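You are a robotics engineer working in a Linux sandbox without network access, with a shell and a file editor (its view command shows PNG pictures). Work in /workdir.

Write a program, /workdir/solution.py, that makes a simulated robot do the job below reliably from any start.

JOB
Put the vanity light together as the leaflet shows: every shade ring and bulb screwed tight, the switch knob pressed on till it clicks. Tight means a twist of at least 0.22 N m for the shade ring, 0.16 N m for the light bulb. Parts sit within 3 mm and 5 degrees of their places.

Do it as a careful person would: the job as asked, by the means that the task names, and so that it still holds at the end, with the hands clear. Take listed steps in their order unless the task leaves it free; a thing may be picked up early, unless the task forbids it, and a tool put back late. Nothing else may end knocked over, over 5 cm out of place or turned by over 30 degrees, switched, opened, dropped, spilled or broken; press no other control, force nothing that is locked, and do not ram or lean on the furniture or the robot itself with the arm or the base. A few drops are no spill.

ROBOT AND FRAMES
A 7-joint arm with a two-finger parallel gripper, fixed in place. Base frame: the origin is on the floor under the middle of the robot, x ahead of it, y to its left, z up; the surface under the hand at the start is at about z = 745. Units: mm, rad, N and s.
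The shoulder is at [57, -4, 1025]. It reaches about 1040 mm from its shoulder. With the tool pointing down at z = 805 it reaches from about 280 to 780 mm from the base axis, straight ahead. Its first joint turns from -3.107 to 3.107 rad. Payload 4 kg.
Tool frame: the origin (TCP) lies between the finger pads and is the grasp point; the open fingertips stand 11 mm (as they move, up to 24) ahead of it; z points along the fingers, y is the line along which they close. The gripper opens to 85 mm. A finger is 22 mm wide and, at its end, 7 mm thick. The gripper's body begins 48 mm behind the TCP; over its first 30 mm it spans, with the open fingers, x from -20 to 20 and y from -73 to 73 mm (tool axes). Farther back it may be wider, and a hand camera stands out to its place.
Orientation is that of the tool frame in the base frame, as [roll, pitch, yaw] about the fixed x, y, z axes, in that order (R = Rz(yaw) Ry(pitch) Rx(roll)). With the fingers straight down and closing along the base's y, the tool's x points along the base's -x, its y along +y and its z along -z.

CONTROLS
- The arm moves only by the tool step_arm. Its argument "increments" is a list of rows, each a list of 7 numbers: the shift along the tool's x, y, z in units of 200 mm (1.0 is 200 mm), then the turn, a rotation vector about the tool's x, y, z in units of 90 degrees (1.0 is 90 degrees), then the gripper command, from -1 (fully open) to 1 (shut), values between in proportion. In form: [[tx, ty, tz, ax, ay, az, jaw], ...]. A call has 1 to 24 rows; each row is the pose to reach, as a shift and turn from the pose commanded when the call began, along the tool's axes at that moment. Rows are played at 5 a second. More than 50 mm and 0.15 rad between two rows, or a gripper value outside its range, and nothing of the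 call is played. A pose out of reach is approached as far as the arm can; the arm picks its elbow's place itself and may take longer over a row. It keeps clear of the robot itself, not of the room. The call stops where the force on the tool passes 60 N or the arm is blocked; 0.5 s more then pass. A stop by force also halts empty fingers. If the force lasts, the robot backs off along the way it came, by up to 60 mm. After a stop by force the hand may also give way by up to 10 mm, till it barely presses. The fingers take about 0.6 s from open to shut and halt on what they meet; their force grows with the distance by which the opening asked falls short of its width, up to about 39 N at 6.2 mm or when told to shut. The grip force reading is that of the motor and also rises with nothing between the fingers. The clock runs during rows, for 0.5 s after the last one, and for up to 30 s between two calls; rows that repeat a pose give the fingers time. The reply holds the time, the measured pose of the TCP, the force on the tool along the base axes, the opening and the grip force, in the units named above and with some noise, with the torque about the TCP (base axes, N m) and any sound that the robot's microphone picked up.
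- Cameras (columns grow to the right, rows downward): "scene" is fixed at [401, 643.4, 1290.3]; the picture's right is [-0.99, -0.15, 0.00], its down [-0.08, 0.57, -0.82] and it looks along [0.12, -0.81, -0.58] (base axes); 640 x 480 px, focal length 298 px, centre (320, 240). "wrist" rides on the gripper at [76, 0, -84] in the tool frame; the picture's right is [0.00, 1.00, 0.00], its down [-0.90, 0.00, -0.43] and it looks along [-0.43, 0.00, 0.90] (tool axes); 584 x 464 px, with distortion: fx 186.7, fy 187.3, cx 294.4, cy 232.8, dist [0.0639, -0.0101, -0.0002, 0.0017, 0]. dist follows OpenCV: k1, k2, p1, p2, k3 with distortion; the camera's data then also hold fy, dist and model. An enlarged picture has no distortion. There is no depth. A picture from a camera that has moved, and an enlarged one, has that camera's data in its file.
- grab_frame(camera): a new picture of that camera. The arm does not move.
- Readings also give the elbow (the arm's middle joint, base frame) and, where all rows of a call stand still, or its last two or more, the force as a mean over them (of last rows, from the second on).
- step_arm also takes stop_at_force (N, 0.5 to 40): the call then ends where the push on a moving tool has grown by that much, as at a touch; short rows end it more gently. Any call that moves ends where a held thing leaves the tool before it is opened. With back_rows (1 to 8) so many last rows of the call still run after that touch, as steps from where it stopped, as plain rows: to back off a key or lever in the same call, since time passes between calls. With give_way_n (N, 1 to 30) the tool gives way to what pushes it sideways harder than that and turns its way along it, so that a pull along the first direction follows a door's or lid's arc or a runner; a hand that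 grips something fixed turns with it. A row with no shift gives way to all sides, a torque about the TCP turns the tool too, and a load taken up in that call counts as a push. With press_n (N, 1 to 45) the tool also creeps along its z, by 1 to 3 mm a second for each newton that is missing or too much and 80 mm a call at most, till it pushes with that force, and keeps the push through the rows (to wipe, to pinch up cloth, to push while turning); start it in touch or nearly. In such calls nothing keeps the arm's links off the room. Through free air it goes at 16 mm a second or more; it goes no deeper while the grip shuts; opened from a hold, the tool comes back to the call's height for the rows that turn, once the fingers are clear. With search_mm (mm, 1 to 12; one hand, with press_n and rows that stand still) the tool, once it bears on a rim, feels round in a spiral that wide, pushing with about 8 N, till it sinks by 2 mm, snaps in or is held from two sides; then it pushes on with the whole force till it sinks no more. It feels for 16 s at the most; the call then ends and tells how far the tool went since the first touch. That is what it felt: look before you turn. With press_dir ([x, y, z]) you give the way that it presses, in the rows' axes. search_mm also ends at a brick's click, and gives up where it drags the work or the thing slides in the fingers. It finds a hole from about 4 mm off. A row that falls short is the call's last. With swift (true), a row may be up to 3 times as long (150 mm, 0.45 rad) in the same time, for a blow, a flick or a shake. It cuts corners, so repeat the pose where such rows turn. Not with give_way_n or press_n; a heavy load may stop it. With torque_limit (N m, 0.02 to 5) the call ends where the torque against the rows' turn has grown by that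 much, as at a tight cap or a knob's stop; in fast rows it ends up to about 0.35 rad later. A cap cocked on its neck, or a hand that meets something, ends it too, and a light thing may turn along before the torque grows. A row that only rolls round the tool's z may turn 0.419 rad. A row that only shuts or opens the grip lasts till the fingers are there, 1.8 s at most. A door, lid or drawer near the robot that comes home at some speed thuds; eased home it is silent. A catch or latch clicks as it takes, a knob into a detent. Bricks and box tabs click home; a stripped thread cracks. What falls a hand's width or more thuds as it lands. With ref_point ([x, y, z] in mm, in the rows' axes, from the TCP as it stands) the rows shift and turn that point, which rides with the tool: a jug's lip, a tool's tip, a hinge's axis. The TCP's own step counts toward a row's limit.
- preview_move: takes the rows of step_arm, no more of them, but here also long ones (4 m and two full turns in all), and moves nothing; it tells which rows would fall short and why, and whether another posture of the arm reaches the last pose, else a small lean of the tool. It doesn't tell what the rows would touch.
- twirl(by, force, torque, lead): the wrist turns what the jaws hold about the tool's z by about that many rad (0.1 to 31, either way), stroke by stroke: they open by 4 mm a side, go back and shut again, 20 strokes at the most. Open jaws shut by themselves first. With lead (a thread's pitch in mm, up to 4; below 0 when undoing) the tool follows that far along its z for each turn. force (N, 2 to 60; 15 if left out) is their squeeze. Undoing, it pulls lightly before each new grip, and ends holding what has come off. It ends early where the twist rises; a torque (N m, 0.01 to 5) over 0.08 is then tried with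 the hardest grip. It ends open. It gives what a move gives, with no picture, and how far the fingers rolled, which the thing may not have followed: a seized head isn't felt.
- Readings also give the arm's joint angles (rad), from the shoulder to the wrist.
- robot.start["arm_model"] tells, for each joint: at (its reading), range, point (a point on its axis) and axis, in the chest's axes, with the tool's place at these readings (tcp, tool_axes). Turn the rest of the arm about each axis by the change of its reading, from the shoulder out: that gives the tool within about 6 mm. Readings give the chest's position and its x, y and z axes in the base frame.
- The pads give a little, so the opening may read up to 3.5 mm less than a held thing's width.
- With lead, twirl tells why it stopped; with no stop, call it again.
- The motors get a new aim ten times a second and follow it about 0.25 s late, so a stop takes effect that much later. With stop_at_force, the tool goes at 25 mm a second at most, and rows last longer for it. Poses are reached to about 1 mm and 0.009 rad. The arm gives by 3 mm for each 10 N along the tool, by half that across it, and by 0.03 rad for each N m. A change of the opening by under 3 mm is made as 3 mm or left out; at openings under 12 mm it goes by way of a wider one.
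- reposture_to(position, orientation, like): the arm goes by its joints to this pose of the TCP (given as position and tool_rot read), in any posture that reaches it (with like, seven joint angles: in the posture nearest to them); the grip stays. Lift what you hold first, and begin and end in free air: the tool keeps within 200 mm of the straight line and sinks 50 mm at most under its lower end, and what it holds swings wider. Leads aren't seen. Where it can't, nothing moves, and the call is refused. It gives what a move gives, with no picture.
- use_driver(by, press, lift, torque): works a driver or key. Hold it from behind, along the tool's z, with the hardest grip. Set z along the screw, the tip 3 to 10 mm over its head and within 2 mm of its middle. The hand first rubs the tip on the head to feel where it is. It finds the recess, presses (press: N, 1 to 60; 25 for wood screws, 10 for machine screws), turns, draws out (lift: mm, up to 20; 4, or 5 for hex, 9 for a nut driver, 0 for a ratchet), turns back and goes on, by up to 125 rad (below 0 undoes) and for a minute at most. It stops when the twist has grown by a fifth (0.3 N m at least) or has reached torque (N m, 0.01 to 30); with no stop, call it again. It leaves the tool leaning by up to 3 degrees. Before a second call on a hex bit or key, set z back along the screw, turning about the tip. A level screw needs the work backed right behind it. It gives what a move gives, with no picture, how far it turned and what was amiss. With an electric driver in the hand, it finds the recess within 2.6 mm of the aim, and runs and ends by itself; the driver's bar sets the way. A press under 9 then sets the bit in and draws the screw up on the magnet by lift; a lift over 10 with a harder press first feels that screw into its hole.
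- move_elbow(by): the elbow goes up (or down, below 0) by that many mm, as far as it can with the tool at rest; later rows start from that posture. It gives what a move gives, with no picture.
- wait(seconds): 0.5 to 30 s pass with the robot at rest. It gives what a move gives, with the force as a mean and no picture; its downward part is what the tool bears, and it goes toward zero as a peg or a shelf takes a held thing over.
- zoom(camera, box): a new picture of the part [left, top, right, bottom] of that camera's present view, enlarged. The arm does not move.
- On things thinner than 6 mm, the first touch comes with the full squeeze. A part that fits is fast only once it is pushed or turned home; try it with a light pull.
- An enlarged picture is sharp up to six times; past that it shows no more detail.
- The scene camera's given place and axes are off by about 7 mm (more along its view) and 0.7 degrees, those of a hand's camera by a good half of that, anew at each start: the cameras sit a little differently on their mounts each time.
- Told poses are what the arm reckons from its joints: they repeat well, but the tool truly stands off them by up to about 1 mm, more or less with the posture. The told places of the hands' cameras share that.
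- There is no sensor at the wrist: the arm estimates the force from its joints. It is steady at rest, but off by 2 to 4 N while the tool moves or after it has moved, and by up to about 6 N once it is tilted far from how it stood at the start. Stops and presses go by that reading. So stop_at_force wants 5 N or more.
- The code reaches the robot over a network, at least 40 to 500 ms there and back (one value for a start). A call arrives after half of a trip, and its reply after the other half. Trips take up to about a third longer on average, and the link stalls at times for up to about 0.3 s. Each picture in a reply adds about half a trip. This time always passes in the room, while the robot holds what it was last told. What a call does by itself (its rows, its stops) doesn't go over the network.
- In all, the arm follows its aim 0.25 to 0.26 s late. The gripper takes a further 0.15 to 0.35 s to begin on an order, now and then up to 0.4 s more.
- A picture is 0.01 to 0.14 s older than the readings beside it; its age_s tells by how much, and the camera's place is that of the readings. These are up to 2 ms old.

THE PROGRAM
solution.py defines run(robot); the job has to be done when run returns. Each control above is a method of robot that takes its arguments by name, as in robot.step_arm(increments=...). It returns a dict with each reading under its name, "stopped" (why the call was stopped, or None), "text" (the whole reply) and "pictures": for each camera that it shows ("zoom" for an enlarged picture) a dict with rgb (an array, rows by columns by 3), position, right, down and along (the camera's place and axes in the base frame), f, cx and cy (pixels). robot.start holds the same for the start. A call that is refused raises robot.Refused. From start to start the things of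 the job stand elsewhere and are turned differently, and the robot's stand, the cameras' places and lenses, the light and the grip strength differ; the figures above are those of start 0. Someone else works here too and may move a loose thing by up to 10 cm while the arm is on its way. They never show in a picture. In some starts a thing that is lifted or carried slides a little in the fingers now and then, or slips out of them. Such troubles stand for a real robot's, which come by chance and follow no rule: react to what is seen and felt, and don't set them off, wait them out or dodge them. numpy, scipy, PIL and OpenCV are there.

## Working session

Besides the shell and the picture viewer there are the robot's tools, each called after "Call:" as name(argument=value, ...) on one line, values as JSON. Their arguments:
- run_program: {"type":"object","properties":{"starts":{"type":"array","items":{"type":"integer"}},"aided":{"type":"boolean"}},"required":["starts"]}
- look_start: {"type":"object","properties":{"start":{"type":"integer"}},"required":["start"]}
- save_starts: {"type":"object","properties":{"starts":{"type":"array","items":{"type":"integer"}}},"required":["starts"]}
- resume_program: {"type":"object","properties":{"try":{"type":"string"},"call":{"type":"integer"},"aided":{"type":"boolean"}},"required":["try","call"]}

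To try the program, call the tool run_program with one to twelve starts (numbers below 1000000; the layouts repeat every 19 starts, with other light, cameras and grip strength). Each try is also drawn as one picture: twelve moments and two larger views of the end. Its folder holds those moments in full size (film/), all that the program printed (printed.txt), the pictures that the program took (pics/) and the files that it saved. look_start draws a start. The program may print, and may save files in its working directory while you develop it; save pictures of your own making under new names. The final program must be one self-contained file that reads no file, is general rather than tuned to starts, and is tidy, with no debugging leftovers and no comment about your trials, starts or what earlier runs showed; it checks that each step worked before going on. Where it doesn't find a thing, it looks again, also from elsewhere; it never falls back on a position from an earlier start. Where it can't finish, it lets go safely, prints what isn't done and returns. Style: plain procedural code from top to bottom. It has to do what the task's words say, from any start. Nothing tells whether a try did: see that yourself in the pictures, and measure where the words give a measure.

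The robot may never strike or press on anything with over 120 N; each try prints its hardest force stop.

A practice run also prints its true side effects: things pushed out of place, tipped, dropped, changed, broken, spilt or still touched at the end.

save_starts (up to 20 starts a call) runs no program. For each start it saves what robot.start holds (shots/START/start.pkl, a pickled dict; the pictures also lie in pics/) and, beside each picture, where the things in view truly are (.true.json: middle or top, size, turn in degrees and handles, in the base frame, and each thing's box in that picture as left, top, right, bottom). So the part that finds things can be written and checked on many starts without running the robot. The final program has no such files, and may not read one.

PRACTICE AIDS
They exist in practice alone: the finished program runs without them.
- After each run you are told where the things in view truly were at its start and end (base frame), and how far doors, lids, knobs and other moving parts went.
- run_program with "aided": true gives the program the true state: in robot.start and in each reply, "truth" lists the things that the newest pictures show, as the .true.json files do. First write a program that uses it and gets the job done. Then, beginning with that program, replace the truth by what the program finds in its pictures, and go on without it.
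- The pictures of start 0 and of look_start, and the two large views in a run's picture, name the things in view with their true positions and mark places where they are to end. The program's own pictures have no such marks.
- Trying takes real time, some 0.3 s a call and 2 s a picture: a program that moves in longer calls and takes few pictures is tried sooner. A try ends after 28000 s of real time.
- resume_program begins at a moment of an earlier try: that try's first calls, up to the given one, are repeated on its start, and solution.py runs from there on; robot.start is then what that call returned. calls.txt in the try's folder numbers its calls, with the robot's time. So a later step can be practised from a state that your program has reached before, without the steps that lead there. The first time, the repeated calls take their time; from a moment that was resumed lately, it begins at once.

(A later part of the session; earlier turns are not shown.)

```bash
cd /workdir; cat dev/p0.py dev/p1.py
```

```text
"""Put the vanity light together: knob, three shades, three shade rings, three bulbs.

Poses are 4 x 4 matrices in the base frame; lengths are in mm and angles in rad. A part's own z is
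its axis, upward as it sits on the lamp. The bar's x runs along its sockets toward the switch stem.
"""
from functools import lru_cache
from itertools import combinations, product
from types import SimpleNamespace

import cv2
import numpy as np
from numpy import pi, radians
from numpy.linalg import inv, norm
from scipy.optimize import least_squares
from scipy.spatial import ConvexHull
from scipy.spatial.transform import Rotation

# The robot.
TABLE_GUESS = 745.0
UPPER_ARM, FOREARM, HAND_LENGTH = 420.8, 314.4, 309.6
CAMERA_PLACE = (76.9, 0.0, -84.5)
CAMERA_AXES = np.array([[0, -0.9028, -0.4301], [1, 0, 0], [0, -0.4301, 0.9028]])
OPEN = 85.0
DOWN = np.diag([1.0, -1.0, -1.0, 1.0])

# The lamp. Heights are over the table.
SOCKET_SPACING, SOCKET_TOP, FLANGE_TOP, PLATE_TOP = 160.0, 72.0, 34.0, 22.0
STEM_ALONG, STEM_TOP = 252.1, 40.0
GLOBE, HOLDER_TOP, HOLDER_GLOBE = 23.5, 22.0, 63.5

# Half sections (radius, height) of the round things, from the top over the outside to the bottom.
PROFILES = {
    'socket': [(15.17, 0), (19, 0), (19, -30)],
    'mouth': [(15.17, 0), (19, 0), (19, -3)],
    'stem': [(2, 0), (3, -1), (3, -13), (8.85, -13), (8.85, -17)],
    'knob': [(0, 11), (5, 10.8), (9.7, 9.8), (11.9, 7.8), (11.65, -11), (3, -11)],
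    'ring': [(19.85, 15), (23.2, 15), (23.2, -15), (19.85, -15)],
    'globe': [(GLOBE * np.sin(a), GLOBE * np.cos(a)) for a in np.linspace(0, 2.0, 13)],
}
PROFILES['bulb'] = PROFILES['globe'] + [(15, -25.5), (13.2, -35.3), (12.7, -54), (5, -59.5), (0, -59.5)]

# The parts, in the leaflet's order.
#   width, opening: the fingers' gap on the part, and round it
#   set_at, home: the height of its origin where it is set on the lamp, and where it is fast
#   rise, leeway: how far over set_at it is held before it goes on, and may stop yet count as on
#   pitch, torque, turn_at: its thread, the twist to tighten it with, the height over its origin to turn it at
PARTS = {
    'knob': SimpleNamespace(count=1, width=23.6, opening=36.0, set_at=39.4, home=38.0, rise=20.0, leeway=4.0),
    'shade': SimpleNamespace(count=3, width=2.9, opening=20.0, set_at=34.0, home=34.0, rise=48.0, leeway=15.0),
    'ring': SimpleNamespace(count=3, width=47.0, opening=58.0, set_at=61.0, home=52.0, rise=35.0, leeway=9.0,
                            pitch=3.0, torque=0.45, turn_at=22.0),
    'bulb': SimpleNamespace(count=3, width=46.4, opening=56.0, set_at=119.0, home=108.0, rise=21.0, leeway=3.5,
                            pitch=3.63, torque=0.38, turn_at=2.0),
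}
THREAD_TURNS = 3

job = SimpleNamespace()


# ---------------------------------------------------------------- poses

def frame(position=(0, 0, 0), axes=np.eye(3)):
    pose = np.eye(4)
    pose[:3, :3], pose[:3, 3] = axes, position
    return pose


def shift(x=0.0, y=0.0, z=0.0):
    return frame((x, y, z))


def turn(x=0.0, y=0.0, z=0.0):
    return frame(axes=cv2.Rodrigues(np.array([x, y, z], float))[0])


def placed(pose, points):
    return np.asarray(points, float) @ pose[:3, :3].T + pose[:3, 3]


def turned_about(pose, rotation):
    """The pose turned about its own origin, by a rotation given in base axes."""
    return frame(pose[:3, 3], rotation[:3, :3] @ pose[:3, :3])


def rotation_vector(pose):
    return Rotation.from_matrix(pose[:3, :3]).as_rotvec()


def heading(pose):
    return np.arctan2(pose[1, 0], pose[0, 0])


def tilt(pose):
    """Angle between the pose's z axis and the vertical, whichever way it points."""
    return np.arccos(min(1.0, abs(pose[2, 2])))


def angle_between(a, b):
    return np.arccos(np.clip((np.sum(a[:3, :3] * b[:3, :3]) - 1) / 2, -1, 1))


def distance(a, b):
    return norm(a[:3, 3] - b[:3, 3])


def apart(a, b):
    """Level distance between two poses."""
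    return norm(a[:2, 3] - b[:2, 3])


def wrapped(angle):
    return (angle + pi) % (2 * pi) - pi


def unit(vectors):
    return vectors / np.maximum(norm(vectors, axis=-1, keepdims=True), 1e-9)


def grid(reach_x, reach_y, step):
    """Level offsets that fill a rectangle."""
    xs, ys = (np.arange(-(reach // step), reach // step + 1) * step for reach in (reach_x, reach_y))
    return np.array([(x, y, 0.0) for x in xs for y in ys])


# ---------------------------------------------------------------- shapes

def circle(radius, height, spacing):
    """Points of a circle round the z axis, each with its direction (six columns)."""
    angles = np.linspace(0, 2 * pi, max(8, int(2 * pi * radius / spacing)), endpoint=False)
    c, s, zero = np.cos(angles), np.sin(angles), 0 * angles
    return np.column_stack([radius * c, radius * s, zero + height, -s, c, zero])


def line(start, end, spacing):
    start, end = np.array(start, float), np.array(end, float)
    count = max(1, round(norm(end - start) / spacing))
    points = start + np.outer((np.arange(count) + 0.5) / count, end - start)
    return np.column_stack([points, np.tile(unit(end - start), (count, 1))])


def polygon(corners, spacing):
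    return np.vstack([line(a, b, spacing) for a, b in zip(corners, np.roll(corners, -1, axis=0))])


def hexagon(apothem, height):
    """Corners of a hexagon, two of them on the x axis."""
    angles, radius = np.arange(6) * pi / 3, apothem / np.cos(pi / 6)
    return np.column_stack([radius * np.cos(angles), radius * np.sin(angles), np.full(6, height)])


def rectangle(half_x, half_y, height):
    return np.array([(-half_x, -half_y, height), (half_x, -half_y, height),
                     (half_x, half_y, height), (-half_x, half_y, height)], float)


LEAFLET_FACE = np.array([(0, -210, 0), (0, 210, 0), (135, 210, 265), (135, -210, 265)], float)


def seen_through(radius, height, other_height, eye, spacing):
    """The part of a bore's rim that shows from eye within its other rim."""
    rim = circle(radius, height, spacing)
    crossing = rim[:, :2] + (eye[:2] - rim[:, :2]) * (other_height - height) / (eye[2] - height)
    return rim[norm(crossing, axis=1) < radius]


def shade_edges(eye, spacing):
    """Both sides of the rods round a shade's rim, and its floor with the hole."""
    rods = polygon(hexagon(65.4, 59.3), 3 * spacing)
    beside = np.column_stack([1.9 * unit(np.cross(rods[:, 3:], eye - rods[:, :3])), 0 * rods[:, 3:]])
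    return np.vstack([rods + beside, rods - beside, polygon(hexagon(44, 2.4), 5 * spacing),
                      seen_through(20, 0, 2.4, eye, spacing), seen_through(20, 2.4, 0, eye, spacing)])


def round_edges(profile, eye, spacing):
    """Rims and silhouette of a round thing as seen from eye, given in the thing's own frame."""
    profile = np.array(profile, float)
    steps = unit(np.diff(profile, axis=0))
    normals = np.column_stack([-steps[:, 1], steps[:, 0]])
    off_axis, bearing = max(np.hypot(eye[0], eye[1]), 1e-6), np.arctan2(eye[1], eye[0])
    edges = []
    for index, (radius, height) in enumerate(profile):
        if radius == 0:
            continue
        rim = circle(radius, height, spacing)
        outward = rim[:, :2] @ eye[:2] / radius - radius
        beside = normals[max(0, index - 1):index + 1]
        facing = np.outer(outward, beside[:, 0]) + (eye[2] - height) * beside[:, 1] > 0
        if len(beside) == 1:
            edges.append(rim[facing[:, 0] & (abs(beside[0, 1]) > 0.5)])
        else:
            sharp = beside[0] @ beside[1] < 0.6
            edges.append(rim[facing.any(axis=1) if sharp else facing[:, 0] != facing[:, 1]])
    for top, bottom, normal in zip(profile, profile[1:], normals):
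        cosine = (top[0] + normal[1] * (top[1] - eye[2]) / max(normal[0], 1e-6)) / off_axis
        if abs(cosine) < 1:
            for angle in (bearing - np.arccos(cosine), bearing + np.arccos(cosine)):
                ends = [(r * np.cos(angle), r * np.sin(angle), z) for r, z in (top, bottom)]
                edges.append(line(*ends, spacing))
    return np.vstack(edges)


def outline(kind, pose, eye, spacing):
    """The edges of a thing that show from eye: points and directions in the thing's own frame."""
    eye = placed(inv(pose), eye)
    if kind == 'leaflet':
        return polygon(LEAFLET_FACE, 3 * spacing)
    if kind == 'holder':
        holes = [circle(14.2, HOLDER_TOP, 2 * spacing) + [x, 0, 0, 0, 0, 0] for x in (-75, 0, 75)]
        return np.vstack(holes + [polygon(rectangle(105, 30, HOLDER_TOP), 2 * spacing)])
    if kind == 'shade':
        return shade_edges(eye, spacing)
    edges = round_edges(PROFILES[kind], eye, spacing)
    if kind == 'ring' and abs(eye[2]) > 16:
        near_end = np.copysign(15, eye[2])
        edges = np.vstack([edges, seen_through(19.85, -near_end, near_end, eye, spacing)])
    if kind == 'bulb':
        sight = unit(eye - edges[:, :3])
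        ahead = -(edges[:, :3] * sight).sum(axis=1)
        passing = norm(edges[:, :3] + sight * ahead[:, None], axis=1)
        edges = edges[(ahead < 0) | (passing > GLOBE - 0.5)]
    return edges


def off_plate(points):
    """How far points, given in the bar's frame, lie outside the edge of its plate."""
    return np.hypot(np.maximum(np.abs(points[..., 0]) - 222.5, 0), points[..., 1]) - 62


@lru_cache(maxsize=None)
def surface(kind):
    """Points all over a thing, in its own frame."""
    if kind == 'shade':
        loops = [polygon(hexagon(45 + z * 0.36, z), 6) for z in np.linspace(0, 60, 9)]
        return np.vstack(loops + [polygon(hexagon(a, z), 4) for a, z in ((67.5, 60), (64, 60), (36, 2), (27, 2))])[:, :3]
    if kind == 'holder':
        return np.vstack([grid(105, 30, 5) + [0, 0, HOLDER_TOP], polygon(rectangle(105, 30, 10), 7)[:, :3]])
    if kind == 'leaflet':
        rows = [line((x - 6, -215, z), (x - 6, 215, z), 11) for x, z in np.linspace((0, 0), (135, 270), 28)]
        return np.vstack(rows + [polygon(rectangle(97, 210, 2) + [97, 0, 0], 11)])[:, :3]
    if kind == 'bar':
        plate = grid(285, 62, 7.75)
        plate = plate[off_plate(plate) < 1] + [0, 0, PLATE_TOP]
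        socket = np.vstack([surface('socket') + [0, 0, SOCKET_TOP], circle(35, FLANGE_TOP, 6)[:, :3]])
        return np.vstack([plate, surface('stem') + [STEM_ALONG, 0, STEM_TOP]]
                         + [socket + [k * SOCKET_SPACING, 0, 0] for k in (-1, 0, 1)])
    profile = np.array(PROFILES[kind], float)
    section = np.vstack([np.linspace(a, b, int(norm(b - a) // 6) + 1, endpoint=False)
                         for a, b in zip(profile, profile[1:])] + [profile[-1]])
    return np.vstack([circle(radius, height, 5) for radius, height in section])[:, :3]


@lru_cache(maxsize=None)
def part_boxes(kind):
    """A part as a stack of three boxes, in its own frame."""
    points = surface(kind)
    levels = np.linspace(points[:, 2].min(), points[:, 2].max(), 4)
    slabs = [points[(points[:, 2] > low - 4) & (points[:, 2] < high + 4)] for low, high in zip(levels, levels[1:])]
    return np.array([(slab.min(axis=0), slab.max(axis=0)) for slab in slabs])


@lru_cache(maxsize=None)
def hand_boxes(gap):
    """The hand as boxes in the tool frame: an array of (lowest corner, highest corner)."""
    half = gap / 2
    tip = fingertip(gap)
    finger = [((-11, half, tip - 7), (11, half + 7, tip)),
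              ((-11, half, tip - 40), (11, half + 13, tip - 7)),
              ((-19.5, half * 0.5, tip - 54), (19.5, half + 31, tip - 40)),
              ((-19.5, 0, -84), (19.5, 62 + gap * 0.135, tip - 54))]
    other = [((low[0], -high[1], low[2]), (high[0], -low[1], high[2])) for low, high in finger]
    body = [((-38, -40, -190), (38, 40, -82)), ((-54, -17, -120), (-30, 17, -83)),
            ((30, -20, -135), (96, 20, -82)), ((35, -45, -165), (80, 45, -135)),
            ((-47, -47, -360), (47, 47, -190)), ((-20, -45, -84), (20, 45, -47))]
    return np.array(finger + other + body, float)


def fingertip(gap):
    return np.sqrt(57 ** 2 - (gap / 2 - 6) ** 2) - 32.8


def corners(boxes):
    return boxes[:, np.array(list(product((0, 1), repeat=3))), [0, 1, 2]]


# ---------------------------------------------------------------- moving the arm

def note(reply):
    """Keep the readings of a reply."""
    job.tool = frame(reply['position'], Rotation.from_euler('xyz', reply['tool_rot']).as_matrix())
    job.gap, job.joints = reply['finger_gap'], reply['joint angles']
    job.clicked = job.clicked or 'snap' in str(reply.get('heard'))
    return reply


def rows_to(poses):
    steps = [inv(job.tool) @ pose for pose in poses]
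    return [[*map(float, step[:3, 3] / 200), *map(float, rotation_vector(step) / (pi / 2)), 1 - 2 * job.opening / OPEN]
            for step in steps]


def in_steps(poses, stride, swing=0.12):
    """The poses on straight lines through these, after the first, at most a stride apart."""
    steps = []
    for start, end in zip(poses, poses[1:]):
        way, rotation = end[:3, 3] - start[:3, 3], rotation_vector(inv(start) @ end)
        count = int(max(norm(way) / stride, norm(rotation) / swing)) + 1
        steps += [shift(*way * k / count) @ start @ turn(*rotation * k / count) for k in range(1, count + 1)]
    return steps


def play(poses, **options):
    """Go through these poses in one call, and see that what is held is still there."""
    reply = note(job.robot.step_arm(increments=rows_to(poses), **options))
    part = job.held
    if part is not None and 'left the tool' in str(reply['stopped']):
        note(job.robot.wait(seconds=1.5))
    if part is not None and job.gap < PARTS[part.kind].width * 0.6:
        job.held, part.pose, part.lost, part.fell = None, job.tool @ job.hold, True, True
        raise RuntimeError(f'the {part.kind} slipped out of the fingers')
    return reply


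def follow(poses, stride=35.0):
    """Move through free air along these poses, and come to rest."""
    steps = in_steps([job.tool] + poses, stride) + poses[-1:] * 2
    for first in range(0, len(steps), 22):
        rows = steps[first:first + 22]
        stopped = play(rows)['stopped']
        if not stopped and (4 < distance(job.tool, rows[-1]) < 30 or 0.02 < angle_between(job.tool, rows[-1]) < 0.1):
            stopped = play(in_steps([job.tool, rows[-1]], stride) + rows[-1:])['stopped']
        if stopped or distance(job.tool, rows[-1]) > 8 or angle_between(job.tool, rows[-1]) > 0.03:
            raise RuntimeError(f'the arm did not get where it should ({stopped})')


def feel_way(pose, force=8.0):
    """Move straight to the pose, but stop at a touch. Tells how far short the tool ended."""
    play(in_steps([job.tool, pose], max(2.0, distance(job.tool, pose) / 22)), stop_at_force=force)
    return distance(job.tool, pose)


def set_fingers(opening):
    job.opening = opening
    play([job.tool] * 4)


def can_follow(poses):
    try:
        return 'would fall short' not in job.robot.preview_move(increments=rows_to(poses))
    except job.robot.Refused:
        return False


def polar(pose):
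    """A tool pose as azimuth and radius from the shoulder, height, lean (two values) and twist."""
    x, y = pose[:2, 3] - job.shoulder[:2]
    azimuth = np.arctan2(y, x)
    local = turn(z=-azimuth) @ pose @ DOWN
    lean = unit(np.array([-local[1, 2], local[0, 2]])) * np.arccos(np.clip(local[2, 2], -1, 1))
    return np.array([azimuth, np.hypot(x, y), pose[2, 3], *lean, heading(turn(*-lean) @ local)])


def from_polar(azimuth, radius, height, lean_x=0.0, lean_y=0.0, twist=0.0):
    return (shift(*job.shoulder[:2]) @ turn(z=azimuth) @ shift(radius, 0, height)
            @ turn(lean_x, lean_y) @ turn(z=twist) @ DOWN)


def wrist(pose):
    """The wrist's place as seen from the shoulder."""
    return pose[:3, 3] - HAND_LENGTH * pose[:3, 2] - job.shoulder


def joint_angles(pose):
    """The seven joint angles for a pose within reach, with the elbow up and the wrist not flipped."""
    x, y, z = wrist(pose)
    span = min(norm((x, y, z)), UPPER_ARM + FOREARM - 0.1)
    base = np.arctan2(y, x)
    lift = np.arctan2(np.hypot(x, y), z) - np.arccos((UPPER_ARM ** 2 + span ** 2 - FOREARM ** 2) / (2 * UPPER_ARM * span))
    bend = np.arccos((span ** 2 - UPPER_ARM ** 2 - FOREARM ** 2) / (2 * UPPER_ARM * FOREARM))
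    hand = turn(y=-lift - bend) @ turn(z=-base) @ pose
    swivel, flex = np.arctan2(hand[1, 2], hand[0, 2]), np.arccos(np.clip(hand[2, 2], -1, 1))
    roll = np.arctan2(hand[2, 1], hand[2, 0])
    if abs(swivel) > 2.2:
        swivel, flex, roll = wrapped(swivel + pi), -flex, wrapped(roll + pi)
    return np.array([base, lift, 0.0, bend, -swivel, flex, roll])


def within_reach(pose):
    """The pose, moved toward or away from the robot as far as the arm needs."""
    x, y, z = wrist(pose)
    level = np.hypot(x, y)
    allowed = np.clip(level, np.sqrt(max(275 ** 2 - z ** 2, 150 ** 2)), np.sqrt(max(726 ** 2 - z ** 2, 150 ** 2)))
    return shift(*np.array([x, y]) * (allowed / level - 1)) @ pose


def pointing_down(point, twist=0.0):
    """The tool at the point, as nearly upright as the arm's reach allows."""
    azimuth, radius, height = polar(frame(point, DOWN[:3, :3]))[:3]
    poses = (from_polar(azimuth, radius, height, 0, -lean, twist) for lean in radians(np.arange(0, 60, 0.25)))
    return next(pose for pose in poses if norm(wrist(pose)) < 731)


def reposture(pose):
    """Go by the joints to a pose high in free air, and end with the elbow up."""
    note(job.robot.reposture_to(position=pose[:3, 3].tolist(), like=joint_angles(pose).tolist(),
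                                orientation=Rotation.from_matrix(pose[:3, :3]).as_euler('xyz').tolist()))
    follow([pose])
```

```bash
cd /workdir; cat dev/p2.py dev/p3.py
```

```text
# ---------------------------------------------------------------- seeing

def as_picture(shot, tool_position, gap, load=None):
    axes = np.column_stack([shot['right'], shot['down'], shot['along']])
    smooth = cv2.GaussianBlur(np.sqrt(shot['rgb'].astype(np.float32) / 255), (0, 0), 0.9)
    picture = SimpleNamespace(smooth=smooth, f=shot['f'], centre=np.array([shot['cx'], shot['cy']]), maps={},
                              tool=frame(tool_position, Rotation.from_matrix(axes @ CAMERA_AXES.T).as_matrix()),
                              clear=np.zeros(smooth.shape[:2], np.uint8))
    picture.clear[3:-3, 3:-3] = 1
    hide_hand(picture, gap, load)
    return picture


def take_picture(box, load=None):
    reply = job.robot.zoom(camera='wrist', box=box)
    return as_picture(reply['pictures']['zoom'], job.tool[:3, 3], job.gap, load)


def picture_of(points, margin, load=None):
    """A picture from the hand's camera, enlarged to show these points and a margin round them."""
    lens = job.robot.start['pictures']['wrist']
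    size = np.array(lens['rgb'].shape[1::-1])
    seen = placed(inv(job.tool @ job.mount), points)
    rays = seen[:, :2] / np.maximum(seen[:, 2:], 20)
    pixels = rays * (1 + lens['dist'][0] * np.minimum((rays ** 2).sum(axis=1, keepdims=True), 2)) * lens['f']
    low, high = pixels.min(axis=0), pixels.max(axis=0)
    span = size * np.clip(((high - low + 2 * margin * lens['f'] / max(seen[:, 2].mean(), 20)) / size).max(), 1 / 6, 1)
    corner = np.clip((low + high - span) / 2 + [lens['cx'], lens['cy']], 0, size - span)
    return take_picture([int(round(v)) for v in (*corner, *(corner + span))], load)


def camera(picture):
    return picture.tool @ job.mount


def project(picture, points):
    seen = placed(inv(camera(picture)), points)
    return picture.centre + picture.f * seen[..., :2] / np.maximum(seen[..., 2:], 1.0)


def hide(picture, points):
    """Leave the part of the picture that these points span out of all matching."""
    hull = cv2.convexHull(np.clip(project(picture, points), -9000, 9000).astype(np.int32))
    cv2.fillConvexPoly(picture.clear, hull, 0)
    cv2.polylines(picture.clear, [hull], True, 0, 7)


def hide_hand(picture, gap, load):
    for box in corners(hand_boxes(round(gap))[[0, 1, 2, 4, 5, 6, 13]]):
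        hide(picture, placed(picture.tool, box))
    if load is not None:
        hide(picture, placed(picture.tool @ load[1], hiding_points(load[0])))


def pixel_size(picture, pose):
    return norm(pose[:3, 3] - camera(picture)[:3, 3]) / picture.f


def in_view(picture, pixels):
    height, width = picture.clear.shape
    columns, rows = np.clip(pixels[..., 0], 0, width - 1), np.clip(pixels[..., 1], 0, height - 1)
    return picture.clear[rows.astype(int), columns.astype(int)] > 0


def sample(picture, pixels):
    pixels = pixels.astype(np.float32)
    return cv2.remap(picture.smooth, pixels[..., 0], pixels[..., 1], cv2.INTER_LINEAR,
                     borderMode=cv2.BORDER_REPLICATE)


def edge_pixels(picture, pose, edges):
    """Where the edges fall in the picture, and their normals there."""
    pixels = project(picture, placed(pose, edges[:, :3]))
    along = unit(project(picture, placed(pose, edges[:, :3] + 0.1 * edges[:, 3:])) - pixels)
    return pixels, np.column_stack([-along[:, 1], along[:, 0]])


def edge_maps(picture, shrink, slack):
    """For each of eight directions, how clearly (0 to 1) an edge runs so within slack pixels."""
    if (shrink, slack) not in picture.maps:
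        image = cv2.resize(picture.smooth, None, fx=1 / shrink, fy=1 / shrink, interpolation=cv2.INTER_AREA)
        dx, dy = cv2.Sobel(image, -1, 1, 0) / 8, cv2.Sobel(image, -1, 0, 1) / 8
        across = [norm(dx * np.cos(a) + dy * np.sin(a), axis=2) for a in np.arange(8) * pi / 8]
        near = cv2.getStructuringElement(cv2.MORPH_ELLIPSE, (2 * slack + 1,) * 2)
        maps = []
        for index in range(8):
            strength = np.maximum(across[index] - 1.5 * across[(index + 4) % 8] - 0.003, 0)
            maps.append(cv2.GaussianBlur(cv2.dilate(strength / (strength + 0.012), near), (3, 3), 0.7))
        picture.maps[shrink, slack] = np.array(maps, np.float32)
    return picture.maps[shrink, slack]


def match(kind, pose, offsets, pictures, step):
    """How well (0 to 1) the thing's outline lies on edges, for the pose moved by each offset."""
    total, count = np.zeros(len(offsets)), np.zeros(len(offsets))
    middle = shift(*offsets.mean(axis=0)) @ pose
    for picture in pictures:
        view = camera(picture)
        spread = placed(inv(view), pose[:3, 3] + offsets)
        if kind != 'leaflet' and not in_view(picture, project(picture, pose[:3, 3] + offsets[::7])).any():
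            continue
        edges = outline(kind, middle, view[:3, 3], max(3.5, 1.2 * step))
        normals = edge_pixels(picture, middle, edges)[1]
        directions = np.round(np.arctan2(normals[:, 1], normals[:, 0]) * 8 / pi).astype(int) % 8
        size = pixel_size(picture, middle)
        shrink = max(1, int(0.5 * step / size))
        maps = edge_maps(picture, shrink, round(0.4 * step / size / shrink))
        seen = (spread[:, None] + edges[:, :3] @ pose[:3, :3].T @ view[:3, :3]).astype(np.float32)
        pixels = seen[..., :2] * (picture.f / np.maximum(seen[..., 2:], 1)) + (picture.centre + 0.5).astype(np.float32)
        visible = in_view(picture, pixels)
        cells = np.where(visible[..., None], pixels / shrink, 0).astype(np.int32)
        rows, columns = np.minimum(cells[..., 1], maps.shape[1] - 1), np.minimum(cells[..., 0], maps.shape[2] - 1)
        total += (maps[directions, rows, columns] * visible).mean(axis=1)
        count += visible.mean(axis=1)
    return total / np.maximum(count + 0.05, 0.4)


def scan(kind, poses, offsets, pictures, step, keep=1, spread=20.0):
    """The best matching poses, out of the given ones moved by the offsets, lying spread apart."""
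    if len(offsets) == 0:
        return []
    tiles = np.unique((offsets - offsets.min(axis=0)) // 130, axis=0, return_inverse=True)[1].ravel()
    scores = np.zeros((len(poses), len(offsets)))
    for tile, (index, pose) in product(range(tiles.max() + 1), enumerate(poses)):
        scores[index, tiles == tile] = match(kind, pose, offsets[tiles == tile], pictures, step)
    which, best, found = scores.argmax(axis=0), scores.max(axis=0), []
    while len(found) < keep and best.max() > 0.15:
        top = best.argmax()
        found.append(shift(*offsets[top]) @ poses[which[top]])
        best[norm(offsets - offsets[top], axis=1) < spread] = 0
    return found


def nearest_edges(picture, kind, pose, reach):
    """Pair the outline's points with the edges that the picture shows within reach of them."""
    size = pixel_size(picture, pose)
    edges = outline(kind, pose, camera(picture)[:3, 3], max(1.5, 2 * size))
    pixels, normals = edge_pixels(picture, pose, edges)
    shown = in_view(picture, pixels)
    span = max(1.5, reach / size)
    steps = np.arange(-np.ceil(span) - 1.5, np.ceil(span) + 2, 0.5)
    rays = np.clip(pixels[:, None] + normals[:, None] * steps[None, :, None], -99, 9999)
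    sideways = normals[:, None, ::-1] * [-1, 1]
    left, middle, right = (sample(picture, rays + k * sideways) for k in (-1, 0, 1))
    colours = (left + middle + right) / 3
    across = norm(colours[:, 4:] - colours[:, :-4], axis=2) / 2
    lengthwise = norm(right - left, axis=2)[:, 3:-3] / 2
    before, peak, after = across[:, :-2], across[:, 1:-1], across[:, 2:]
    good = (peak >= before) & (peak > after) & (peak > 0.005) & (peak > 1.7 * lengthwise)
    merit = good * peak / (peak + 0.02) * np.exp(-(steps[3:-3] / span) ** 2)
    pick = np.arange(len(edges)), merit.argmax(axis=1)
    fine = 0.25 * (before[pick] - after[pick]) / np.minimum(before[pick] - 2 * peak[pick] + after[pick], -1e-9)
    found = pixels + normals * (steps[3:-3][pick[1]] + np.clip(fine, -0.5, 0.5))[:, None]
    real = good[pick] & shown
    return SimpleNamespace(picture=picture, points=edges[real, :3], found=found[real], normals=normals[real],
                           grain=max(1.0, 0.25 / size), shown=shown.sum(), whole=len(edges))


def fit(kind, pose, pictures, slack, axes=np.eye(3), reaches=(3.0, 1.5, 0.8)):
    """Pull the outline onto the edges. slack: how far it may shift along and turn about the axes.

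    Gives the pose and the share of its outline that then lies on edges.
    """
    slack, change = np.array(slack, float), np.zeros(6)

    def moved(change):
        step = change * slack
        return shift(*axes @ step[:3]) @ turned_about(pose, turn(*axes @ step[3:]))

    def misses(change):
        now = moved(change)
        return np.concatenate([((project(p.picture, placed(now, p.points)) - p.found) * p.normals).sum(axis=1) / p.grain
                               for p in pairs])

    for reach in reaches:
        pairs = [nearest_edges(picture, kind, moved(change), reach) for picture in pictures]
        pairs = [p for p in pairs if p.shown > 0.2 * p.whole]
        if sum(len(p.points) for p in pairs) < 10:
            return pose, 0.0
        pictures = [p.picture for p in pairs]
        width = max(0.6, reach / 3 / max(0.25, min(pixel_size(picture, pose) for picture in pictures)))
        for _ in range(3):
            miss = misses(change)
            slopes = np.column_stack([misses(change + nudge) - miss for nudge in np.eye(6) * 0.01]) / 0.01
            weighted = slopes.T / (width ** 2 + miss ** 2) / 4
            change -= np.linalg.solve(weighted @ slopes + np.eye(6), weighted @ miss + change)
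    expected = max(sum(p.shown for p in pairs), 0.6 * pairs[0].whole)
    return moved(change), np.sum(np.abs(misses(change)) < 1.0) / expected


def brightness(pictures, points):
    """Median brightness at these points of the room, for each picture (nan where few are in view)."""
    levels = []
    for picture in pictures:
        pixels = project(picture, points)
        pixels = pixels[in_view(picture, pixels)]
        levels.append(np.median(sample(picture, pixels[None])) ** 2 if len(pixels) > len(points) / 2 else np.nan)
    return np.array(levels)


# ---------------------------------------------------------------- finding the things

FLAT = (5, 5, 0.01, 0.001, 0.001, 0.1)
UPRIGHT = (4, 4, 4, 0.001, 0.001, 0.001)
HOLD_SLACK = {'knob': (0.3, 0.4, 3, 0.005, 0.005, 0.005), 'shade': (3, 0.5, 3, 0.01, 0.06, 0.01),
              'ring': (3, 0.5, 3, 0.01, 0.06, 0.01), 'bulb': (3, 0.5, 3, 0.03, 0.06, 0.03)}
SCAN_STEP = {'knob': 3.0, 'ring': 3.0, 'bulb': 3.0, 'shade': 6.0, 'holder': 8.0}
SURE = {'knob': 0.4, 'ring': 0.5, 'bulb': 0.45, 'shade': 0.4, 'holder': 0.55}
FOOTPRINT = {'knob': 18, 'ring': 28, 'bulb': 28, 'shade': 55, 'holder': 60}


def socket_pose(index):
    return job.bar @ shift((index - 1) * SOCKET_SPACING, 0, SOCKET_TOP)


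def stem_pose():
    return job.bar @ shift(STEM_ALONG, 0, STEM_TOP)


def place_pose(kind, index, height):
    """The pose of a part on its socket or stem, with its origin at this height over the table."""
    return job.bar @ shift(STEM_ALONG if kind == 'knob' else (index - 1) * SOCKET_SPACING, 0, height)


def on_lamp(kind):
    """The numbers of the places that hold a part of this kind."""
    return [part.socket for part in job.parts if part.kind == kind and part.socket is not None]


def move_bar(pose):
    for part in job.parts:
        if part.socket is not None:
            part.pose = pose @ inv(job.bar) @ part.pose
    job.bar = pose


def sighting(index, picture, pose):
    """A socket's number, the tool's pose, and the socket's place in the camera's own frame."""
    return index, picture.tool, placed(inv(camera(picture)), pose[:3, 3])


def find_bar(pictures):
    """Find three evenly spaced sockets, or the bulbs in them. Gives the bar's pose and the sightings."""
    marks = [('socket', SOCKET_TOP)] + ([('globe', PARTS['bulb'].home)] if on_lamp('bulb') else [])
    seen = []
    for picture, (kind, height) in product(pictures, marks):
        level, spots = shift(z=job.table + height), grid(650, 650, 3.0)
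        spots = spots[norm(spots, axis=1) < 650] + camera(picture)[:3, 3] * [1, 1, 0]
        for margin in rectangle(22, 22, 0):
            spots = spots[in_view(picture, project(picture, placed(level, spots + margin)))]
        for pose in scan(kind, [level], spots, [picture], 3.0, keep=6, spread=35):
            pose, score = fit(kind, pose, [picture], FLAT)
            if score > 0.45:
                seen.append((picture, pose, score))
    best, bar, sightings = 0.0, None, []
    for (_, first, _), (_, last, _) in combinations(seen, 2):
        along = last[:3, 3] - first[:3, 3]
        if abs(norm(along) - 2 * SOCKET_SPACING) > 20:
            continue
        pose = shift(*first[:2, 3] + along[:2] / 2, job.table) @ turn(z=np.arctan2(along[1], along[0]))
        groups = [[s for s in seen if apart(s[1], pose @ shift(k * SOCKET_SPACING)) < 18] for k in (-1, 0, 1)]
        merit = np.prod([sum(s[2] ** 2 for s in group) for group in groups])
        if merit > best:
            best, bar = merit, pose
            sightings = [sighting(index, *s[:2]) for index, group in enumerate(groups) for s in group]
    return bar, sightings


def track_bar(pictures):
    """Correct the bar's pose by its sockets, or the bulbs in them. Tells whether it is about where it was."""
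    seen = {}
    for index in range(3):
        kind, expected = 'mouth', socket_pose(index)
        if index in on_lamp('bulb'):
            kind, expected = 'globe', place_pose('bulb', index, PARTS['bulb'].home)
        for pose in scan(kind, [expected], grid(20, 20, 2), pictures, 2.0):
            pose, score = fit(kind, pose, pictures, FLAT)
            if score > 0.5:
                seen[index] = pose[:2, 3]
    log('track', sorted(seen))
    if len(seen) < 2:
        return False
    along, middle = np.polyfit((np.array(list(seen)) - 1) * SOCKET_SPACING, list(seen.values()), 1)
    pose = shift(*middle, job.table) @ turn(z=np.arctan2(along[1], along[0]))
    log('   bar', pose[:2, 3] - job.bar[:2, 3], np.degrees(heading(inv(job.bar) @ pose)), norm(along) * 100)
    if abs(norm(along) - 1) > 0.025:
        return False
    move_bar(pose)
    return True


def calibrate(sightings):
    """Work out from sightings of the sockets where the camera sits on the hand, and where the bar is."""
    told, bar = frame(CAMERA_PLACE, CAMERA_AXES), shift(z=TABLE_GUESS - job.bar[2, 3]) @ job.bar

    def misses(change):
        job.mount = told @ shift(*change[:3]) @ turn(*change[3:6] / 500)
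        job.bar = bar @ shift(*change[6:9]) @ turn(z=change[9] / 300)
        errors = []
        for index, tool, point in sightings:
            expected = placed(inv(tool @ job.mount), socket_pose(index)[:3, 3])
            errors.extend((expected * point[2] / expected[2] - point)[:2] / (0.15 + point[2] / 2000))
            errors.append((expected[2] - point[2]) * (point[2] < 280))
        return np.r_[change[:6] / 4, change[8] / 2, 2 * np.arcsinh(np.array(errors) / 2)]

    misses(least_squares(misses, np.zeros(10), loss='soft_l1', f_scale=2).x)
    job.table = job.bar[2, 3]


def support(points):
    """Height over the table of what lies under these points: the bar's plate, the holder or the table."""
    heights = PLATE_TOP * (off_plate(placed(inv(job.bar), points)) < 0)
    if not job.holder.lost:
        heights = heights + HOLDER_TOP * (np.abs(placed(inv(job.holder.pose), points)[..., :2]) < (105, 30)).all(axis=-1)
    return heights


def resting(kind, yaw, lying=False):
    """A thing at rest on the table's origin. A bulb that does not lie stands in the holder."""
    if kind == 'bulb':
        height, pitch = (GLOBE, radians(78)) if lying else (HOLDER_GLOBE - HOLDER_TOP, 0)
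    elif kind in PROFILES:
        height, pitch = (np.max(PROFILES[kind], axis=0)[0], pi / 2) if lying else (PROFILES[kind][0][1], 0)
    else:
        height, pitch = 0, 0
    return shift(z=job.table + height) @ turn(z=yaw) @ turn(y=pitch)


def is_lying(pose):
    return tilt(pose) > 0.8


def at_rest(kind, pose):
    """The resting pose that is nearest to this one."""
    yaw = np.arctan2(pose[1, 2], pose[0, 2]) if is_lying(pose) else heading(pose)
    return shift(*pose[:2, 3], support(pose[:3, 3]) * (kind != 'holder')) @ resting(kind, yaw, is_lying(pose))


def resting_poses(kind, lying=False):
    """The different ways in which a thing can rest on the table's origin."""
    yaws = {'shade': range(0, 60, 10), 'holder': range(0, 180, 9)}.get(kind, [0])
    if lying:
        yaws = {'bulb': range(0, 360, 10), 'ring': range(0, 180, 15), 'knob': range(0, 360, 15)}[kind]
    return [resting(kind, yaw, lying) for yaw in radians(yaws)]


def right_colour(kind, pose, pictures):
    """The knob is darker than what lies round it, a globe is brighter."""
    if kind not in ('knob', 'bulb', 'globe'):
        return True
    radius = 12 if kind == 'knob' else GLOBE
    inside = brightness(pictures, pose[:3, 3] + circle(radius * 0.4, radius * 0.4, 2)[:, :3])
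    around = brightness(pictures, pose[:3, 3] + circle(radius * 1.7, 0, 4)[:, :3])
    ratios = (inside / around)[np.isfinite(inside / around)]
    return len(ratios) > 0 and (np.median(ratios) < 0.75 if kind == 'knob' else np.median(ratios) > 1.03)


def settle(kind, pose, pictures):
    """Fit a thing that rests about here. Gives its pose and how sure that is (0 to 1)."""
    pose = at_rest(kind, pose)
    if kind == 'bulb' and not is_lying(pose):
        pose, score = fit('globe', pose, pictures, (4, 4, 1, 0.001, 0.001, 0.001))
    else:
        pitch = 0.03 if kind == 'bulb' else 0.001
        pose, score = fit(kind, pose, pictures, (5, 5, 0.3, 0.001, pitch, 0.1), turn(z=heading(pose))[:3, :3], (5, 3, 1.5, 0.8))
    return pose, score * right_colour(kind, pose, pictures)


def open_spots(thing, middle, reach):
    """Places within reach (in the bar's axes) of middle where a thing may rest, with their heights."""
    spots = placed(frame(middle[:3, 3] * [1, 1, 0], job.bar[:3, :3]), grid(*reach, SCAN_STEP[thing.kind]))
    if job.leaflet is not None:
        behind, across, _ = placed(inv(job.leaflet), spots).T
        spots = spots[(behind < 5) | (np.abs(across) > 210)]
    for other in job.parts:
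        if other is not thing and not other.lost and thing.kind != 'holder':
            spots = spots[norm(spots[:, :2] - other.pose[:2, 3], axis=1) > FOOTPRINT[other.kind]]
    spots[:, 2] = support(spots) * (thing.kind != 'holder')
    return spots if thing.fell else spots[spots[:, 2] == 0]


def search(thing, pictures, middle, reach, count=1):
    """Up to count poses, best first, of things like this one that are not yet accounted for."""
    kind, step, spots = thing.kind, SCAN_STEP[thing.kind], open_spots(thing, middle, reach)
    if kind == 'bulb':
        globes = scan('globe', [resting(kind, 0, True)], spots, pictures, step, count + 6, 30)
        poses = [pose for globe in globes for pose in
                 scan(kind, resting_poses(kind, True), grid(2, 2, 2) + globe[:3, 3] - [0, 0, job.table + GLOBE], pictures, 2.0)]
        holes = [] if job.holder.lost else [job.holder.pose @ shift(x, 0, HOLDER_GLOBE) for x in (-75, 0, 75)]
        taken = [other.pose for other in job.parts if other is not thing and not other.lost]
        poses += [pose for hole in holes if apart(hole, middle) < max(reach) and all(apart(hole, t) > 20 for t in taken)
                  for pose in scan('globe', [hole], grid(6, 6, 2), pictures, 2.0)]
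    else:
        poses = scan(kind, resting_poses(kind), spots, pictures, step, count + 3, 30)
        if thing.fell and kind != 'shade':
            poses += scan(kind, resting_poses(kind, True), spots, pictures, step, count + 3, 30)
    found = []
    for pose, score in sorted((settle(kind, pose, pictures) for pose in poses), key=lambda f: -f[1]):
        log('   candidate', kind, round(score, 2), pose[:3, 3].round(), round(tilt(pose), 1)) if score > 0.35 and count == 1 else None
        if score > SURE[kind] and all(apart(pose, other) > 1.5 * FOOTPRINT[kind] for other in found):
            found.append(pose)
    return found[:count]


def confirm(thing, pictures):
    """Tell whether a loose thing is still where it was, and correct its pose if so."""
    pose, score = settle(thing.kind, thing.pose, pictures)
    log('confirm', thing.kind, round(score, 2), pose[:3, 3] - thing.pose[:3, 3], at=(thing.kind, pose))
    if score > SURE[thing.kind]:
        thing.pose = pose
    return score > SURE[thing.kind]


def relocate(thing, pictures, reach):
    """Find a loose thing within reach of where it was last. Tells whether it is there."""
    for pose in search(thing, pictures, thing.pose, (reach, reach)):
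        log('relocate', thing.kind, pose[:3, 3] - thing.pose[:3, 3], at=(thing.kind, pose))
        thing.pose, thing.lost = pose, False
        return True
    return False


def find_leaflet(pictures):
    """The leaflet stands behind the bar. Its pose: the middle of its lower edge, x toward its back."""
    behind = job.bar @ turn(z=np.sign(placed(inv(job.bar), job.shoulder)[1]) * -pi / 2)
    poses = [frame((0, 0, job.table), (behind @ turn(z=yaw))[:3, :3]) for yaw in radians(np.arange(-24, 25, 2))]
    spots = placed(behind, grid(120, 240, 8.0) + [190, 0, 0]) * [1, 1, 0]
    fits = [fit('leaflet', pose, pictures, FLAT, reaches=(8, 5, 3))
            for pose in scan('leaflet', poses, spots, pictures, 8.0, 3, 15)]
    pose, score = max(fits, key=lambda f: f[1], default=(None, 0))
    return pose if score > 0.3 else None
```

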